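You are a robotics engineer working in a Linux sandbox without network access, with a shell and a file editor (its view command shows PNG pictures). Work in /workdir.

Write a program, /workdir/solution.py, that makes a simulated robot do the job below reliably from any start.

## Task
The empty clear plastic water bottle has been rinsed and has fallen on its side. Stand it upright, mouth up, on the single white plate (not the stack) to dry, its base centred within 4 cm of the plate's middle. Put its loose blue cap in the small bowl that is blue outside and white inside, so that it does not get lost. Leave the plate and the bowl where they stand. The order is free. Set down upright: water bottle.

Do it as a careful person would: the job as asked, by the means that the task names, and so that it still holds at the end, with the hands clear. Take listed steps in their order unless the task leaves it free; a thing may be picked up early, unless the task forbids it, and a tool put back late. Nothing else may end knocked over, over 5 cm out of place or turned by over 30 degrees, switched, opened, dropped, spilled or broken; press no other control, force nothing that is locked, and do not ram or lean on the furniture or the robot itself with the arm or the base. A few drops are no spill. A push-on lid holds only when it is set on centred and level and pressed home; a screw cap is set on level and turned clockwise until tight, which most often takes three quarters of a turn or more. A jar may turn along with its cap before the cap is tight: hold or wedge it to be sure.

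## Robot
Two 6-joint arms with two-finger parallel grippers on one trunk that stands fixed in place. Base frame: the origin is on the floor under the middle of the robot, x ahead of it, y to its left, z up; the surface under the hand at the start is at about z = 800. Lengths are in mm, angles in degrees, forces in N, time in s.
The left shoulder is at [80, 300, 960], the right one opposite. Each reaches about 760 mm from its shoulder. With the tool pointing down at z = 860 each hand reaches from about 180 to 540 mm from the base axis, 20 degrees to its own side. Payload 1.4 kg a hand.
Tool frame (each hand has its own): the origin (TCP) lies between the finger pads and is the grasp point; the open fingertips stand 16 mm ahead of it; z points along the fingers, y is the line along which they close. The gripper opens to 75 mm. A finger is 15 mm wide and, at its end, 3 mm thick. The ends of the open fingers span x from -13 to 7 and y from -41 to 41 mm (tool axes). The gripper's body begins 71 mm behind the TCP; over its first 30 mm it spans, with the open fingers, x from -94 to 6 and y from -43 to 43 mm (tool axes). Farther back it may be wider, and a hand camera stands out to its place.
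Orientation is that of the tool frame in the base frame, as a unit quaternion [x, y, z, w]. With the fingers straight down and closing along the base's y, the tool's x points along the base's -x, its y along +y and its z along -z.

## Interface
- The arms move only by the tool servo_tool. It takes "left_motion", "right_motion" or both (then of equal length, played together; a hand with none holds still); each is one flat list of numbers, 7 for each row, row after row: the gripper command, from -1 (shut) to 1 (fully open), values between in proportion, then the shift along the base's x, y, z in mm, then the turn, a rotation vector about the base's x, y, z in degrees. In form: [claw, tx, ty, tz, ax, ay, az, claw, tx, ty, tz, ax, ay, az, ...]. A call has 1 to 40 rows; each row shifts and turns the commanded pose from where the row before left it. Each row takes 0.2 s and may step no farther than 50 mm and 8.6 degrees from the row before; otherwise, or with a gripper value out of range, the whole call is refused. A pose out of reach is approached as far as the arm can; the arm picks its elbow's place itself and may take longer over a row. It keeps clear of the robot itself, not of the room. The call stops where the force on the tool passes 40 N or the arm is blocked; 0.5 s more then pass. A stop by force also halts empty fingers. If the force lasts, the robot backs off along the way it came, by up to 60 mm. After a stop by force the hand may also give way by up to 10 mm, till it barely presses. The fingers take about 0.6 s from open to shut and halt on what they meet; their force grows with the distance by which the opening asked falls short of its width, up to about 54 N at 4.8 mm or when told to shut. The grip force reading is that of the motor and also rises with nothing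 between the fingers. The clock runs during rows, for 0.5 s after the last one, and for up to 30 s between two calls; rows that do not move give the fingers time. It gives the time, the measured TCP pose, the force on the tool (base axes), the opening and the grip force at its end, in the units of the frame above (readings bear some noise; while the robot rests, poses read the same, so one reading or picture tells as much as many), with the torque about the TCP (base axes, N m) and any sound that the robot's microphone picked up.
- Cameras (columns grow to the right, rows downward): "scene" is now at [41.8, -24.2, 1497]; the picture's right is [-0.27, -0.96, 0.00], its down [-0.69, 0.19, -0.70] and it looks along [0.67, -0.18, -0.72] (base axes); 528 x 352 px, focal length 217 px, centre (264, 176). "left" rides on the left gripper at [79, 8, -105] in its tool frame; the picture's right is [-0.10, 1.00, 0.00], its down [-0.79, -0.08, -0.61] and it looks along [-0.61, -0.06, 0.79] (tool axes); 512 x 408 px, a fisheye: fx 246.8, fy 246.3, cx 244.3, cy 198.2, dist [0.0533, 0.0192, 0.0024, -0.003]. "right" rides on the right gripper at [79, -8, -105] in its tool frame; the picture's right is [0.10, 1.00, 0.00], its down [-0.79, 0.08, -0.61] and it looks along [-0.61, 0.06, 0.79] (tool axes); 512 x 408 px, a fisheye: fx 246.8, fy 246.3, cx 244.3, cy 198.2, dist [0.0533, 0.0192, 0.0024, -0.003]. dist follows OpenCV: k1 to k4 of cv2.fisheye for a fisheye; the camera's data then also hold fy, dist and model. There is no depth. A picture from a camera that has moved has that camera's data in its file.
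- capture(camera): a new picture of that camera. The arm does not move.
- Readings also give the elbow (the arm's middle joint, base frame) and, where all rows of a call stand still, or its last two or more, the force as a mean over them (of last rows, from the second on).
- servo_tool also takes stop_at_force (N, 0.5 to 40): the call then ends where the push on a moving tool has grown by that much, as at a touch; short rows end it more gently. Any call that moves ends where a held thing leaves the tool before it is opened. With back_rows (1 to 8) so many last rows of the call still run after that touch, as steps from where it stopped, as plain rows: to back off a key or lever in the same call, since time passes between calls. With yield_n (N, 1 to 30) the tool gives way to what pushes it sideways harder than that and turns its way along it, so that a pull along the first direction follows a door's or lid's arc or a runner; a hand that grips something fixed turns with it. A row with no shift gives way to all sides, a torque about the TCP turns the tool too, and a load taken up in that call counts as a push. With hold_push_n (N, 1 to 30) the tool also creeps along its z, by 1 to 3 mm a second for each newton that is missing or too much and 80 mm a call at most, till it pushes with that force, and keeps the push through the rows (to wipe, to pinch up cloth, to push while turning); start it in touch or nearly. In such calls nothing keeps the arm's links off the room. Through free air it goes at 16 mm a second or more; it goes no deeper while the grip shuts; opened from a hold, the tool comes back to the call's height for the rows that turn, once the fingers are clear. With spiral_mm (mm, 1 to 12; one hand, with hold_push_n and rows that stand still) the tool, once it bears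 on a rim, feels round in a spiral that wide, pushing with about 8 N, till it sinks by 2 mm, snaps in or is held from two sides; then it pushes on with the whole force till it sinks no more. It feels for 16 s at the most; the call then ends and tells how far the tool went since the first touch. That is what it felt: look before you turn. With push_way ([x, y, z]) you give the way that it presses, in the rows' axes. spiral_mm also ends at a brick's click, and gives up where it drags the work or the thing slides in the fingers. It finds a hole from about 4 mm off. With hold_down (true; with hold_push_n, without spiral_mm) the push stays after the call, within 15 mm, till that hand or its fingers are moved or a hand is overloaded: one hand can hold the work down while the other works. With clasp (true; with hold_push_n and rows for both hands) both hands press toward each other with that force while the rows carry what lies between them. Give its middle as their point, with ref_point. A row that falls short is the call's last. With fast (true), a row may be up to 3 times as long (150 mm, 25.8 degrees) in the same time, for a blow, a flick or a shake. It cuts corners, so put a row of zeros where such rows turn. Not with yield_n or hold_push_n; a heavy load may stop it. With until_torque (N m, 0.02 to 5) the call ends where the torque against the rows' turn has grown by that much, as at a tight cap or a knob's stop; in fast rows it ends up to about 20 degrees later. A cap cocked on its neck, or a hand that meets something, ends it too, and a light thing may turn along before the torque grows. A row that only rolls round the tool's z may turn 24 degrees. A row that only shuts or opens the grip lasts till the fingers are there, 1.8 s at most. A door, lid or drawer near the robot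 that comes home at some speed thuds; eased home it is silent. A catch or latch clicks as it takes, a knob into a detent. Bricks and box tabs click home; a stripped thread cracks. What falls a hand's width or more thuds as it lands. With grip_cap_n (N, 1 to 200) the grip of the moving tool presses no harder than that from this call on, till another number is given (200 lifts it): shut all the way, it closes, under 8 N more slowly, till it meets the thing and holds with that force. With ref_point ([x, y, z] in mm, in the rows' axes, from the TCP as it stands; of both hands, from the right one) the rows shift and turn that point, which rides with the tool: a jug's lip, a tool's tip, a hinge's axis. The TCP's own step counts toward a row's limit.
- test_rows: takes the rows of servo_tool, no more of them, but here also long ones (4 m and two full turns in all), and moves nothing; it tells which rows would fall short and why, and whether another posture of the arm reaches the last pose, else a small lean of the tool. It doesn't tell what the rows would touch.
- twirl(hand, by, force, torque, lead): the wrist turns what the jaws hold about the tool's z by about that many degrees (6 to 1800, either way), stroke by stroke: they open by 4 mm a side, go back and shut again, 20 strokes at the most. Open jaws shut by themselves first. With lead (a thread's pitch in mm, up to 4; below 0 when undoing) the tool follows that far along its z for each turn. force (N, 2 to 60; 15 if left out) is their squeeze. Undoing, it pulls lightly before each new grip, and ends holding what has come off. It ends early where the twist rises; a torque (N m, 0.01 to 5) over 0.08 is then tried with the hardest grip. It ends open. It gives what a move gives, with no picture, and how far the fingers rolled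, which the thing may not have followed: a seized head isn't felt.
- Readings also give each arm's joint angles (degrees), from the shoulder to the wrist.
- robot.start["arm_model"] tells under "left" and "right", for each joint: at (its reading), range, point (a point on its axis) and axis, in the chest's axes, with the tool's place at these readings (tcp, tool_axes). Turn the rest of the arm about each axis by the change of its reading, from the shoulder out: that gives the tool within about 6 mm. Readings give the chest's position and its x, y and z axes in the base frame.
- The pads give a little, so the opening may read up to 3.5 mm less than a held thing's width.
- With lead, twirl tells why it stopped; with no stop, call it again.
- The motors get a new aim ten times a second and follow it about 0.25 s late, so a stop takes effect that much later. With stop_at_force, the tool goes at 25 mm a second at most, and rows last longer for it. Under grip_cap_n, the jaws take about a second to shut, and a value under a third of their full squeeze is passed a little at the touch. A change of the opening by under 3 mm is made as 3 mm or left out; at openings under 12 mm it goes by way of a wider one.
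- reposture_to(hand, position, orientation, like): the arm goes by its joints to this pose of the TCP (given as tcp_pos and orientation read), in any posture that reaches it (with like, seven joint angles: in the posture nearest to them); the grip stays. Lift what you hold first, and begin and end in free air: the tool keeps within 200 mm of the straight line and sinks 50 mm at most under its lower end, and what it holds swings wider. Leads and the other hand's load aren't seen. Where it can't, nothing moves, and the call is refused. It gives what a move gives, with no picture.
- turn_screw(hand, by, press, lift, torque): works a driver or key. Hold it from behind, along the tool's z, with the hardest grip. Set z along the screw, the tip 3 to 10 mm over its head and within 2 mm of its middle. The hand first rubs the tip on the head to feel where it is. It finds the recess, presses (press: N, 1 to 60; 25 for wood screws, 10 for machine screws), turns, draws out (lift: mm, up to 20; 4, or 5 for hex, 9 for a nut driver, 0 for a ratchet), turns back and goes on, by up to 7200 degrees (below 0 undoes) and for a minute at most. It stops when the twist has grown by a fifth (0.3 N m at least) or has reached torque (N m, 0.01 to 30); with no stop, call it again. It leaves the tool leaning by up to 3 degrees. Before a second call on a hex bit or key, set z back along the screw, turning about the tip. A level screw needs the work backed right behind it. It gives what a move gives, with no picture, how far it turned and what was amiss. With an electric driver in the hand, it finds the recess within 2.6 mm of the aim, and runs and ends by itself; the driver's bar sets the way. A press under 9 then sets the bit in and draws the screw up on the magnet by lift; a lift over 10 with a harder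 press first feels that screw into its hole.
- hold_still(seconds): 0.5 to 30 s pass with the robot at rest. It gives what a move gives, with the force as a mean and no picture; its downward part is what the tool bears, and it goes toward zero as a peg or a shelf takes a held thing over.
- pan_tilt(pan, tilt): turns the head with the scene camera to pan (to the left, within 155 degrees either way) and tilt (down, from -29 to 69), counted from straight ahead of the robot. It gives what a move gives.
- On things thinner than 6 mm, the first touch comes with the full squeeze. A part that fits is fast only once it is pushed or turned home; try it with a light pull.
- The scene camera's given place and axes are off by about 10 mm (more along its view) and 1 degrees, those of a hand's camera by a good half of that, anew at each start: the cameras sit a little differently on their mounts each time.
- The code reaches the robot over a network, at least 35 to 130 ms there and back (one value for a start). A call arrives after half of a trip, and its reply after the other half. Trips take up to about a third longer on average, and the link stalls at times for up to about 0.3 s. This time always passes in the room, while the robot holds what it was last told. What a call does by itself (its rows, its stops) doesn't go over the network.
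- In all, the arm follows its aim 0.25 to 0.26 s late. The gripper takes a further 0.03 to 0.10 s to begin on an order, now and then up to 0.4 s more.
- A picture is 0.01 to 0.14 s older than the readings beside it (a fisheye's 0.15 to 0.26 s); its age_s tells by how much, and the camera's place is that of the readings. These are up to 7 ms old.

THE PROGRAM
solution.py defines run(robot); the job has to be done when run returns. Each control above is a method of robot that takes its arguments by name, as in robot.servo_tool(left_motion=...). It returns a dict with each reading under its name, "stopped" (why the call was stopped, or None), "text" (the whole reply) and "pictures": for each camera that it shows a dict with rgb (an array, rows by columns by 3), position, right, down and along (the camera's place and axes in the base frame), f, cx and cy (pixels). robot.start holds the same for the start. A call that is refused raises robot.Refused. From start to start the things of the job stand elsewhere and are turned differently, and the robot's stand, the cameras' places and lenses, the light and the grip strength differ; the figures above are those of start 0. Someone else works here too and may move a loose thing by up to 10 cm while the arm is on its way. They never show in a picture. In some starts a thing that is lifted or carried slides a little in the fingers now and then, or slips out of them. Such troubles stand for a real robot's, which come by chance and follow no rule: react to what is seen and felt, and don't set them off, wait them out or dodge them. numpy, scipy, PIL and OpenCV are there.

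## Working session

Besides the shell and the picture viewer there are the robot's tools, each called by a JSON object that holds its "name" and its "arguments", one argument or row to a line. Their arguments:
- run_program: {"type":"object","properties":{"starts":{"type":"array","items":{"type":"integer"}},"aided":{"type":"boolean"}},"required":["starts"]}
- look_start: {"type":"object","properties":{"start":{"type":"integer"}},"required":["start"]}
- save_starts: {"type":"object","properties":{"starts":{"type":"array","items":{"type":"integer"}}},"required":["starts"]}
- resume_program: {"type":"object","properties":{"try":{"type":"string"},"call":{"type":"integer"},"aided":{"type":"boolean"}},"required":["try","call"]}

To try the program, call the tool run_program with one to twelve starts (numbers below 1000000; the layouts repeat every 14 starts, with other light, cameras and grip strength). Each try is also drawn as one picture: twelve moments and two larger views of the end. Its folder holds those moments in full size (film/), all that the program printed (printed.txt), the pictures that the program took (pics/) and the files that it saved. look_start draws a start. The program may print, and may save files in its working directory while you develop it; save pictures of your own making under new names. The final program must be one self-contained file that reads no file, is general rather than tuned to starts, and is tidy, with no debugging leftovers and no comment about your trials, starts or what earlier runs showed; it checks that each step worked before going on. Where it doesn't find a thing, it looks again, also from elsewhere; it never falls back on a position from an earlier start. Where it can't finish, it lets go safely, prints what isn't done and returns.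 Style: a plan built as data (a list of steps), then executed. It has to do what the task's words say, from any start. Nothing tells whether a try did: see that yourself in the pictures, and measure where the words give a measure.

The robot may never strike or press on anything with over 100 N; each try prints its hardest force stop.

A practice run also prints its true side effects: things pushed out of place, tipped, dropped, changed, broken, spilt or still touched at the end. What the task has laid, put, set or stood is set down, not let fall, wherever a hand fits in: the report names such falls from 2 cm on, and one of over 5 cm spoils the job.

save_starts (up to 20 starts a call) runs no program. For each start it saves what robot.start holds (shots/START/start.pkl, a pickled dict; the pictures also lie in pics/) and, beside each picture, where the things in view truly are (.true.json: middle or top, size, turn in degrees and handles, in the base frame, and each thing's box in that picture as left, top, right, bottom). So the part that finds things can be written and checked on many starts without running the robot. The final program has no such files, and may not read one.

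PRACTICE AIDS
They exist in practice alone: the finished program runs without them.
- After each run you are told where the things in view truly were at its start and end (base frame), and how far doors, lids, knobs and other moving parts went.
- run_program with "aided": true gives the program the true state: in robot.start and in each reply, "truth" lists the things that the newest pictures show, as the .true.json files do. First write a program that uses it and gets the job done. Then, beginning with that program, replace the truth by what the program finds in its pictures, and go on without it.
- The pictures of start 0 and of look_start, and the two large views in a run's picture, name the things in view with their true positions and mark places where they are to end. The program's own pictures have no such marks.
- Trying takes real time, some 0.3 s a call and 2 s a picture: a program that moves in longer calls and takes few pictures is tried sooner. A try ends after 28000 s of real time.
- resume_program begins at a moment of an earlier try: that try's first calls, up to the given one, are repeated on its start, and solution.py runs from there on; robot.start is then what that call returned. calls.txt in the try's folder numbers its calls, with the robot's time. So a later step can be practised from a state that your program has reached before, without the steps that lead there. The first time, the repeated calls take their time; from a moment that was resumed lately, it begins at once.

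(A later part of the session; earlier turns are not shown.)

```bash
cd /workdir && cat parts/a0_const.py parts/a_geom.py parts/b_see.py
```

```text
"""Stand the fallen water bottle on the single plate and put its cap in the blue bowl.

The head camera tells roughly where things are; the hand cameras measure them, and check each result.
Lengths are in mm and angles in degrees, in the base frame unless a tool frame is named.
"""
from collections import namedtuple
from contextlib import suppress
from copy import copy
from functools import partial
from itertools import cycle, product

import cv2
import numpy as np
from scipy.spatial.transform import Rotation

UP = np.array([0.0, 0.0, 1.0])
COUNTER = 800.0
WORK_AREA = ((290, 720), (-620, 430))

# The things. A dish's profile is its height over the counter by the distance from its middle.
PLATE_RADIUS, PLATE_RIM, PLATE_FLOOR = 99.3, 19.0, 6.0
BOWL_RADIUS, BOWL_RIM, BOWL_FLOOR = 59.2, 57.0, 7.5
PLATE_PROFILE = ((55, PLATE_RADIUS), (PLATE_FLOOR, PLATE_RIM))
BOWL_PROFILE = ((24, 42, BOWL_RADIUS), (BOWL_FLOOR, 25, BOWL_RIM))
CAP_RADIUS, CAP_HEIGHT = 15.2, 12.2
BOTTLE_RADIUS, NECK_RADIUS = 32.7, 15.4
# Heights along the bottle, from the middle of its label.
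BASE, LABEL_BAND, LABEL_LINE, NECK_RING, MOUTH = -89.0, -22.5, 24.6, 111.5, 124.0
BOTTLE_OUTLINE = (*((height, BOTTLE_RADIUS) for height in (BASE, BASE / 2, 0, 50)), (MOUTH, NECK_RADIUS))
BOWL_OUTLINE = ((0, BOWL_RADIUS + 2), (-30, 48), (-BOWL_RIM, 28))

# The hand, in its tool frame; y counts from a finger's inner face.
FINGER_OUTLINE = ((-38, 0, -30), (-6.6, 0, 15.2), (3.8, 0.5, 16.6), (5, 2.5, 15.6), (5, 7.8, -12), (5, 23, -48))
FINGER_HULL = (*FINGER_OUTLINE, (-7, 3, 15), (5, 5, 2), (-22, 4, -8), (5, 15, -30), (-52, 4, -48), (5, 25, -70))
HAND_BOXES = (((-94, -45, 6), (-45, 0, 45), (-71, -110, -150)),
              ((55, 100), (-25, 25), (-90, -135)),
              ((-90, 0), (-45, 45), (-195, -240)))
CAMERA = np.array([79.0, 0.0, -105.0])
OPEN, CAP_OPENING, CAP_RELEASE = 75.0, 54.0, 39.0
CAP_GAPS, BOTTLE_GAPS = (26, 35), (54, 68)
CAP_SQUEEZE, BOTTLE_SQUEEZE = 12.0, 8.0


# ---------------------------------------------------------------- geometry

def unit(v):
    v = np.asarray(v, float)
    return v / np.maximum(np.linalg.norm(v, axis=-1, keepdims=True), 1e-9)


def turn(degrees):
    """Rotation matrix of a rotation vector given in degrees."""
    return Rotation.from_rotvec(np.radians(degrees)).as_matrix()


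def turn_of(matrix):
    """Rotation vector, in degrees, of a rotation matrix."""
    return np.degrees(Rotation.from_matrix(matrix).as_rotvec())


def heading(degrees):
    """Level unit vector(s) at that angle from the base's x."""
    a = np.radians(degrees)
    return np.stack([np.cos(a), np.sin(a), np.zeros_like(a)], -1)


def angle_between(a, b):
    return float(np.degrees(np.arccos(np.clip(unit(a) @ unit(b), -1, 1))))


def level_gap(a, b):
    """Distance between two points as seen from above."""
    return float(np.linalg.norm((a - b)[:2]))


def swing_onto(a, b):
    """The smallest rotation that turns the direction a onto b."""
    return turn(unit(np.cross(a, b)) * angle_between(a, b))


def pointing(yaw, lean):
    """Orientation of a tool that points down, leaning towards the heading yaw."""
    return turn(UP * yaw) @ turn([0, -lean, 0]) @ np.diag([-1.0, 1.0, -1.0])


def placed(points, pos, rot):
    """Tool-frame points at many poses: (..., count, 3)."""
    return pos[..., None, :] + points @ np.swapaxes(rot, -1, -2)


def lattice(xs, ys, zs):
    return np.stack(np.meshgrid(xs, ys, zs), -1).reshape(-1, 3)


def circle(centre, axis, radius, count):
    """Points anticlockwise round each axis: (..., 3) gives (..., count, 3)."""
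    centre, axis = np.broadcast_arrays(np.asarray(centre, float), unit(axis))
    u = unit(np.cross(axis, np.where(np.abs(axis[..., 2:]) < 0.7, UP, [1.0, 0.0, 0.0])))
    v = np.cross(axis, u)
    a = np.linspace(0, 2 * np.pi, count, endpoint=False)[:, None]
    return centre[..., None, :] + radius * (np.cos(a) * u[..., None, :] + np.sin(a) * v[..., None, :])


def climb(score, start, spread, rounds=12, count=250):
    """Maximise a vectorised score by the cross-entropy method; gives (best, its score)."""
    rng = np.random.default_rng(0)
    mean = best = np.asarray(start, float)
    cov = np.diag(np.square(np.asarray(spread, float)))
    for _ in range(rounds):
        tries = np.vstack([best, rng.multivariate_normal(mean, cov, count)])
        values = score(tries)
        order = np.argsort(-values)[:count // 8]
        best, top = tries[order[0]], float(values[order[0]])
        steps = tries[order] - mean
        cov = 0.25 * cov + 0.75 * steps.T @ steps / len(steps)
        mean = tries[order].mean(0)
    return best, top


def disc(radius):
    return cv2.getStructuringElement(cv2.MORPH_ELLIPSE, (2 * radius + 1, 2 * radius + 1))


class View:
    """One picture with its camera, and the maps of lightness and blueness made from it."""

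    def __init__(self, picture):
        self.rgb = np.asarray(picture["rgb"], np.float32)
        self.pos = np.asarray(picture["position"], float)
        self.axes = np.column_stack([picture["right"], picture["down"], picture["along"]])
        self.focal = np.array([picture["f"], picture.get("fy", picture["f"])])
        self.centre = np.array([picture["cx"], picture["cy"]])
        self.dist = picture["dist"] if picture.get("model") == "fisheye" else None
        self.maps = {}
        self.hidden = np.zeros(self.rgb.shape[:2], np.uint8)

    def carried(self, pos, rot):
        moved = copy(self)
        moved.pos, moved.axes = pos + rot @ self.pos, rot @ self.axes
        return moved

    def seen_from(self, pos, rot):
        return self.carried(-rot.T @ pos, rot.T)

    def pixels(self, points):
        p = (np.asarray(points, float) - self.pos) @ self.axes
        if self.dist is None:
            return self.centre + self.focal * p[..., :2] / np.maximum(p[..., 2:], 1.0)
        r = np.linalg.norm(p[..., :2], axis=-1, keepdims=True) + 1e-9
        t = np.minimum(np.arctan2(r, p[..., 2:]), 1.5)
        return self.centre + self.focal * p[..., :2] / r * t * np.polyval([*self.dist[::-1], 1], t * t)

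    def rays(self, uv):
        flat = (uv - self.centre) / self.focal
        r = np.linalg.norm(flat, axis=-1, keepdims=True) + 1e-9
        t = np.linspace(0, 1.5, 300)
        t = np.arctan(r) if self.dist is None else np.interp(r, t * np.polyval([*self.dist[::-1], 1], t * t), t)
        return np.concatenate([flat / r * np.sin(t), np.cos(t)], -1) @ self.axes.T

    def hide(self, points):
        """Leave out the part of the picture that the hull of these points covers."""
        cv2.fillConvexPoly(self.hidden, cv2.convexHull(np.round(self.pixels(points)).astype(np.int32)), 1)

    def shows(self, uv):
        rows, cols = self.hidden.shape
        spot = np.clip(uv, 2, [cols - 3, rows - 3])
        shown = (spot == uv).all(-1) & (self.hidden[spot[..., 1].astype(int), spot[..., 0].astype(int)] == 0)
        return shown if self.dist is None else shown & (np.linalg.norm(uv - self.centre, axis=-1) < 275)

    def map(self, kind, blur):
        """'light' and 'blue' are logarithmic, 'tint' is linear blue, 'ink' is near 1 within blur pixels of blue print."""
        if (kind, blur) not in self.maps:
            if kind == "ink":
                blue = self.map("blue", 0.7)
                lines = cv2.morphologyEx(blue, cv2.MORPH_TOPHAT, disc(5))
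                ink = np.clip(np.maximum((lines - 0.03) / 0.12, (blue - 0.3) / 0.2), 0, 1)
                made = cv2.GaussianBlur(cv2.dilate(ink, disc(int(blur))), (0, 0), 0.5 + blur / 2)
            elif kind == "tint":
                soft = cv2.GaussianBlur(self.rgb, (0, 0), blur) + 12
                made = (soft[..., 2] - soft[..., 0] * np.median(soft[..., 2] / soft[..., 0])) / np.median(soft)
            else:
                soft = cv2.GaussianBlur(self.rgb, (0, 0), blur) + 12
                made = np.log(soft.mean(2) if kind == "light" else soft[..., 2] / soft[..., 0])
                made -= np.median(made)
            self.maps[kind, blur] = made
        return self.maps[kind, blur]

    def read(self, kind, uv, blur=0.7):
        """A map's values at these pixels."""
        flat = np.asarray(uv, np.float32).reshape(-1, 2)
        padded = np.pad(flat, ((0, 1024 - len(flat) % 1024), (0, 0))).reshape(-1, 1024, 2)
        values = cv2.remap(self.map(kind, blur), padded, None, cv2.INTER_LINEAR, borderMode=cv2.BORDER_REPLICATE)
        return values.ravel()[:len(flat)].reshape(np.shape(uv)[:-1])

    def outline(self, loop):
        """Pixels of a closed curve and the outward normals there."""
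        uv = self.pixels(loop)
        along = unit(np.roll(uv, -1, -2) - np.roll(uv, 1, -2))
        normal = along[..., ::-1] * [1, -1]
        side = ((uv - uv.mean(-2, keepdims=True)) * normal).sum((-1, -2), keepdims=True)
        return uv, normal * np.sign(side)

    def step(self, kind, uv, normal, blur):
        """How much the map falls across these pixels along the normals."""
        reach = (0.6 + blur) * normal
        return self.read(kind, uv - reach, blur) - self.read(kind, uv + reach, blur)


# ---------------------------------------------------------------- finding things

class Found:
    """A round thing: its middle (a dish's: that of its rim; the bottle's: that of its label) and axis."""

    def __init__(self, centre, axis=UP, score=0.0):
        self.centre, self.axis, self.score = np.asarray(centre, float), unit(axis), score

    def at(self, height):
        return self.centre + height * self.axis

    def carried(self, pos, rot):
        return Found(pos + rot @ self.centre, rot @ self.axis, self.score)

    def seen_from(self, pos, rot):
        return self.carried(-rot.T @ pos, rot.T)


def hull(thing, outline):
    """Points round a thing, by its radius at several heights."""
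    return np.vstack([circle(thing.at(height), thing.axis, radius, 12) for height, radius in outline])


def rim_score(view, centre, axis, radius, blur):
    """How well a white dish's rim runs along this circle, from -1 to 1."""
    uv, normal = view.outline(circle(centre, axis, radius, 64))
    light = np.tanh(view.step("light", uv, normal, blur) / 0.2)
    warm = np.tanh(-view.step("blue", uv, normal, blur) / 0.08)
    edge = 0.65 * np.maximum(light, -0.5 * light) + 0.35 * warm
    shown = view.shows(uv)
    return (edge * shown).sum(-1) / np.maximum(shown.sum(-1), 32)


def plate_score(view, centre, axis, blur):
    """The rim, and an even, pale face within it."""
    face = view.pixels(np.concatenate([circle(centre, axis, r, 10) for r in (45, 80)], -2))
    shown = view.shows(face)
    light, blue = view.read("light", face, 1.6), view.read("blue", face, 1.6)
    white = np.quantile(light, 0.7, -1, keepdims=True)
    even = (np.abs(light - white) < 0.2) & (np.abs(blue - np.median(blue, -1, keepdims=True)) < 0.04) & (blue < 0.03)
    even = (even * shown).sum(-1) / np.maximum(shown.sum(-1), 8)
    return rim_score(view, centre, axis, PLATE_RADIUS, blur) + 0.4 * (np.minimum(even / 0.7, 1) - 1)


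def bowl_score(view, centre, axis, blur):
    """The rim, and blue on the part of the outer wall that faces the camera."""
    wall = circle(centre - 12 * axis, axis, BOWL_RADIUS - 3, 16)
    facing = (unit(wall - centre[..., None, :] - 2 * axis[..., None, :]) * unit(view.pos - wall)).sum(-1) > 0.1
    uv = view.pixels(wall)
    facing &= view.shows(uv)
    inside = view.read("blue", view.pixels(circle(centre, axis, 40, 8)), blur)
    blue = np.tanh((view.read("blue", uv, blur) - np.median(inside, -1, keepdims=True)) / 0.3)
    outside = ((blue * facing).sum(-1) + 0.7) / (facing.sum(-1) + 1)
    return rim_score(view, centre, axis, BOWL_RADIUS, blur) + 0.6 * (outside - 1)


def cap_score(view, centre, axis, blur):
    """A blue patch that is bluer or darker than its ground all along the cap's silhouette."""
    loop = circle(centre, axis, CAP_RADIUS, 32)
    near = ((loop - centre[..., None, :]) * (view.pos - loop)).sum(-1, keepdims=True) > 0
    top = axis * np.sign(((view.pos - centre) * axis).sum(-1, keepdims=True)) * CAP_HEIGHT / 2
    uv, normal = view.pixels(loop + np.where(near, -1, 1) * top[..., None, :]), view.outline(loop)[1]
    edge = np.tanh(view.step("tint", uv, normal, blur) / 0.4 + np.maximum(-view.step("light", uv, normal, blur), 0))
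    core = np.tanh(view.read("blue", view.pixels(circle(centre, axis, 10, 8)), blur).mean(-1) / 0.32)
    shown = view.shows(uv)
    return (0.15 + 0.85 * (edge * shown).sum(-1) / np.maximum(shown.sum(-1), 20)) * np.maximum(core, 0)


class Barrel:
    """The wall of the bottle in many trial poses, as one camera sees it; angle 0 faces the camera."""

    def __init__(self, view, centre, axis):
        self.view, self.centre, self.axis = view, centre, axis
        sight = view.pos - centre
        self.distance = np.linalg.norm(sight, axis=-1, keepdims=True)
        self.ahead = (sight * axis).sum(-1, keepdims=True)
        front = sight - self.ahead * axis
        self.reach = np.maximum(np.linalg.norm(front, axis=-1, keepdims=True), BOTTLE_RADIUS + 5)
        self.limb = np.arccos(BOTTLE_RADIUS / self.reach)
        self.front = unit(front)
        self.side = np.cross(axis, self.front)

    def points(self, height, angle, radius=BOTTLE_RADIUS):
        height, angle = np.asarray(height, float)[..., None], angle[..., None]
        out = np.cos(angle) * self.front[:, None] + np.sin(angle) * self.side[:, None]
        return self.centre[:, None] + height * self.axis[:, None] + radius * out

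    def pixels(self, *place):
        return self.view.pixels(self.points(*place))


def rough_bottle_score(view, centre, axis, blur):
    """Blue near the label's borders and the neck's ring, a pale label, and no blue between them."""
    wall = Barrel(view, centre, axis)
    arc = wall.limb * np.linspace(-0.75, 0.75, 5)
    band, line = (view.read("ink", wall.pixels(height, arc), blur).mean(-1) for height in (LABEL_BAND, LABEL_LINE))
    neck = wall.pixels(NECK_RING, arc, NECK_RADIUS)
    ring = np.where(view.shows(neck), view.read("ink", neck, blur + 1), 0.5).mean(-1)
    face = wall.pixels([6, 2, 4, 2, 6], arc)
    pale = (np.clip(0.5 + view.read("light", face) / 0.5, 0, 1)
            * np.clip(1 - view.read("blue", face) / 0.12, 0, 1)).mean(-1)
    clear = np.concatenate([wall.pixels([-45, -60, -50, -60, -45], arc), wall.pixels([45, 60, 70, 60, 45], arc, 22),
                            wall.pixels([112, 130, 138, 130, 112], 1.8 * arc, 30)], 1)
    clear = 1 - view.read("ink", clear, 1).mean(-1)
    return ((band + 0.1) * (line + 0.2) * (ring + 0.15) * (pale + 0.05) * clear ** 3) ** 0.5


def bottle_score(view, centre, axis, blur):
    """The label's two blue borders and its sides, and the blue ring on the neck."""
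    wall = Barrel(view, centre, axis)
    pixel = wall.distance / view.focal[0]
    gap = (1.2 + 1.4 * blur) * pixel * np.minimum(wall.distance / wall.reach, 2)
    full = np.clip(0.22 / pixel / max(blur, 0.9), 0.07, 0.3)

    def border(height, half, angle):
        """How much bluer a band is than what lies below it and above it, where it shows."""
        uv = [wall.pixels(height + way * (gap + half), angle) for way in (0, -1, 1)]
        on, below, above = (view.read("blue", u, blur) for u in uv)
        return (np.tanh((on - other) / full) * view.shows(uv[0]) for other in (below, above))

    near, far = wall.limb * np.linspace(-0.85, 0.85, 14), np.pi + (np.pi - wall.limb) * np.linspace(-0.6, 0.6, 6)
    below, above = border(LABEL_BAND, 1.0, near)
    score = (0.75 * below + 0.45 * np.maximum(above, 0)).mean(-1)
    score += np.minimum(*border(LABEL_LINE, 0.0, near)).mean(-1)
    for height, way in ((LABEL_BAND, -1), (LABEL_LINE, 1)):
        open_end = np.clip((way * (wall.ahead - height) / wall.reach)[:, 0] / 0.15, 0, 1)
        score += 0.3 * open_end * np.minimum(*border(height, 0.5, far)).mean(-1)
    for way in (-1, 1):
        uv = wall.pixels(np.linspace(LABEL_BAND + 4, LABEL_LINE - 3, 6), way * wall.limb)
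        normal = unit(uv[:, -1:] - uv[:, :1])[..., ::-1] * [1, -1]
        edge = np.abs(view.step("light", uv, normal, blur)) + 0.5 * np.abs(view.step("blue", uv, normal, blur))
        score += 0.4 * np.tanh(edge / 0.3).mean(-1)
    uv, normal = view.outline(circle(centre + NECK_RING * axis, axis, NECK_RADIUS, 20))
    on, out, within = (view.read("blue", uv + way * (1.5 + 1.4 * blur) * normal, blur) for way in (0, 1, -1))
    ring = 0.7 * np.tanh((on - out) / full) + 0.5 * np.tanh((on - within) / full)
    return (score + (ring * view.shows(uv)).mean(-1)) / 3


def refine(view, score, guess, shift, lean=0.0, blurs=(3.0, 1.6, 0.7), count=200, rounds=8):
    """Fit a thing near a guess; shift (mm) and lean (degrees) tell how far off that may be."""
    across = circle([0, 0, 0], guess.axis, 1.0, 4)[:2]
    doubt = np.maximum([*np.broadcast_to(shift, 3), lean, lean], 1e-3)
    best, spread = np.zeros(5), doubt

    def poses(x):
        return guess.centre + x[..., :3], unit(guess.axis + np.radians(x[..., 3:]) @ across)

    for blur in blurs:
        best, _ = climb(lambda x: score(view, *poses(x), blur) - 0.003 * np.square(x / doubt).sum(-1),
                        best, spread, rounds, count)
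        spread = np.minimum(doubt, spread * 0.4)
    return Found(*poses(best), float(score(view, *poses(best[None]), blurs[-1])[0]))


def spots(view, height, spacing, near=None, within=0.0):
    """A grid over the counter at that height, as far as the view shows it."""
    grid = lattice(*(np.arange(low, high, spacing) for low, high in WORK_AREA), [float(height)])
    if near is not None:
        grid = grid[np.linalg.norm((grid - near)[:, :2], axis=1) < within]
    return grid[view.shows(view.pixels(grid))]


def peaks(view, score, centres, axes, blur, count):
    """The best of these poses that lie apart from each other."""
    values = np.concatenate([score(view, centres[i:i + 4000], axes[i:i + 4000], blur)
                             for i in range(0, len(centres), 4000)] or [[]])
    found = []
    while len(found) < count and np.isfinite(values).any():
        i = np.argmax(values)
        found.append(Found(centres[i], axes[i], values[i]))
        values[(np.linalg.norm(centres - centres[i], axis=1) < 22) & (axes @ axes[i] > 0.9)] = -np.inf
    return found


def fit_round(score, view, guess):
    """A dish or the cap near a guess. The head camera is too far off to tell heights."""
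    if view.dist is None:
        return refine(view, score, Found(guess.centre), [4, 4, 1], 0, (0.7,), 80, 5)
    return refine(view, score, Found(guess.centre), [7, 7, 3], 1, (2.5, 1.3, 0.8))


def find_round(score, height, view, near=None, within=0.0):
    """The likeliest places of a dish or the cap at about that height, best first."""
    grid = spots(view, height, 5, near, within)
    rough = peaks(view, score, grid, np.tile(UP, (len(grid), 1)), 1.0 if view.dist is None else 3.0, 4)
    fits = [fit_round(score, view, guess) for guess in rough]
    return sorted((fit for fit in fits if abs(fit.centre[2] - height) < 20), key=lambda fit: -fit.score)


def fit_bottle(view, guess, shift=8, lean=7):
    """The bottle near a guess. Its score needs the rough and the fine match alike."""
    slack = int(np.clip(0.5 * np.max(shift) * view.focal[0] / np.linalg.norm(guess.centre - view.pos), 1, 6))
    rough = refine(view, rough_bottle_score, guess, shift, lean, (slack, max(slack // 2, 1)), 150, 5)
    fits = [refine(view, bottle_score, start, np.minimum(shift, 5), min(lean, 5), (1.6, 0.7), 200, 8)
            for start in (guess, rough)]
    best = max(fits, key=lambda fit: fit.score)
    best.score *= min(1.0, rough_bottle_score(view, best.centre[None], best.axis[None], 1)[0] / 0.6)
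    return best


def find_bottle(view, near=None, within=0.0, lying=True):
    """The likeliest poses of the bottle, best first: upright, or lying where blue print is beside something pale."""
    upright = spots(view, COUNTER + PLATE_FLOOR - BASE, 5, near, within)
    flat = spots(view, COUNTER + BOTTLE_RADIUS + 6, 7, near, within if lying else 0.0)
    round_ = view.pixels(circle(flat + 15 * UP, UP, 24, 16))
    pale = (view.read("light", round_) > 0) & (view.read("blue", round_) < 0.05)
    flat = flat[(view.read("ink", round_, 2).max(-1) > 0.4) & (pale.sum(-1) >= 3)]
    slopes = np.concatenate([unit(heading(np.arange(0, 360, 7.5)) + slope * UP) for slope in (0.24, 0.02, -0.2)])
    slack = 1 if view.dist is None else 4
    fits = []
    for grid, axes, count in ((upright, UP[None], 2), (flat, slopes, 5)):
        rough = peaks(view, rough_bottle_score, np.repeat(grid, len(axes), 0), np.tile(axes, (len(grid), 1)), slack, count)
        fits += [fit_bottle(view, guess) for guess in rough]
    return sorted(fits, key=lambda fit: -fit.score)


def follow_label(first, bottle, view):
    """Where a held bottle is in a view, by the print that an earlier view showed on it; all in the tool frame."""
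    wall = Barrel(first, bottle.centre[None], bottle.axis[None])
    heights, angles = np.meshgrid(np.linspace(LABEL_BAND - 1, LABEL_LINE + 1, 30), np.linspace(-0.8, 0.8, 24))
    points = wall.points(heights.ravel(), wall.limb * angles.ravel())[0]
    doubt = np.array([14, 3, 6, 3, 12, 4])

    def pattern(picture, places, blur):
        uv = picture.pixels(places)
        layers = np.stack([picture.read("light", uv, blur) - picture.read("light", uv, 3 * blur),
                           picture.read("blue", uv, blur) - picture.read("blue", uv, 6 * blur)], -2)
        return unit(layers - layers.mean(-1, keepdims=True))

    def match(x, blur):
        now = pattern(view, placed(points, x[:, :3], turn(x[:, 3:])), blur)
        return (now * pattern(first, points, blur)).sum(-1).mean(-1) - 0.01 * np.square(x / doubt).sum(-1)

    slides = np.zeros((1200, 6))
    slides[:, [0, 2, 4]] = lattice(np.arange(-20, 40, 3), np.arange(-6, 12, 3), np.arange(-20, 30, 5))
    fits = []
    for best in (np.zeros(6), slides[np.argmax(match(slides, 5))]):
        for blur, spread, rounds in ((5, 2.5, 5), (2.5, 1.5, 7), (1.2, 0.8, 12)):
            best, score = climb(lambda x: match(x, blur), best, np.full(6, spread), rounds, 160)
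        fits.append(Found(bottle.centre, bottle.axis, score).carried(best[:3], turn(best[3:])))
    return max(fits, key=lambda fit: fit.score)


def finger_edges(gap):
    """Points along the silhouette of both fingers, in the tool frame, and its direction at them."""
    corners = np.array(FINGER_OUTLINE) + [0, gap / 2, 0]
    points, along = [], []
    for a, b, count in zip(corners, corners[1:], (12, 3, 3, 8, 8)):
        points.append(a + (b - a) * (np.arange(count)[:, None] + 0.5) / count)
        along.append(np.tile(unit(b - a), (count, 1)))
    points, along = np.vstack(points), np.vstack(along)
    return np.vstack([points, points * [1, -1, 1]]), np.vstack([along, -along * [1, -1, 1]])


def mount_error(view, gap):
    """How far a hand's camera sits from its given place, from a view (in the tool frame) of its own fingers."""
    points, along = finger_edges(gap)

    def score(shift, blur):
        uv, onward = view.pixels(points - shift[:, None]), view.pixels(points + along - shift[:, None])
        edge = np.tanh(-view.step("light", uv, unit(onward - uv)[..., ::-1] * [1, -1], blur) / 0.3)
        return np.maximum(edge, -0.5 * edge).mean(-1)

    rough, _ = climb(lambda x: score(x, 2.0), np.zeros(3), [6, 6, 7], 8, 400)
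    return climb(lambda x: score(x, 0.7), rough, [1.5, 1.5, 1.5], 7)[0]


def hide_hand(view, gap):
    """Mask the hand's own fingers and body in its camera's view (in the tool frame)."""
    finger = np.array([[-8, -1, 17], [6, 4, 17], [6, -1, 17], [7, 10, -12], [7, 26, -48], [7, 26, -72],
                       [-62, -1, -64], [7, -1, -72]]) + [0, gap / 2, 0]
    for part in (finger[:4], finger[[0, 2, 3, 4, 5, 6, 7]]):
        view.hide(part)
        view.hide(part * [1, -1, 1])
    view.hide([[x, y, z] for x, z in ((7, -60), (-20, -58), (0, -110), (-94, -75)) for y in (-55, 0, 55)])


def room_turn(view, doubt):
    """The small turn of the camera, of about doubt degrees, that makes the room's straight edges plumb and level."""
    grey = np.clip(128 + 80 * view.map("light", 0.7), 0, 255).astype(np.uint8)
    lines = cv2.createLineSegmentDetector(cv2.LSD_REFINE_STD, 1.0, 0.6, 1.0).detect(grey)[0]
    ends = np.zeros((0, 2, 2)) if lines is None else lines.reshape(-1, 2, 2).astype(float)
    length = np.linalg.norm(ends[:, 0] - ends[:, 1], axis=1)
    keep = (length > 14) & view.shows(ends).all(-1) & view.shows(ends.mean(1))
    rays, length = view.rays(ends[keep]), np.minimum(length[keep], 70)
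    plane, middle = unit(np.cross(rays[:, 0], rays[:, 1])), unit(rays.sum(1))
    lever = np.sqrt(np.maximum(1 - middle ** 2, 0.05)) * np.radians(0.5 + 18 / length)[:, None]
    best = np.zeros(3)
    for step, width in ((1.1, 1.4), (0.35, 1.0)):
        turns = best + step * lattice(*[np.arange(-7, 8)] * 3)
        misses = (np.abs(np.einsum("nij,mj->nmi", turn(turns), plane)) / lever).min(-1)
        fit = np.exp(-0.5 * (misses / width) ** 2) @ length / 50 - 0.5 * np.square(turns / doubt).sum(-1)
        best = np.average(turns, 0, np.exp(fit - fit.max()))
    return turn(best)
```

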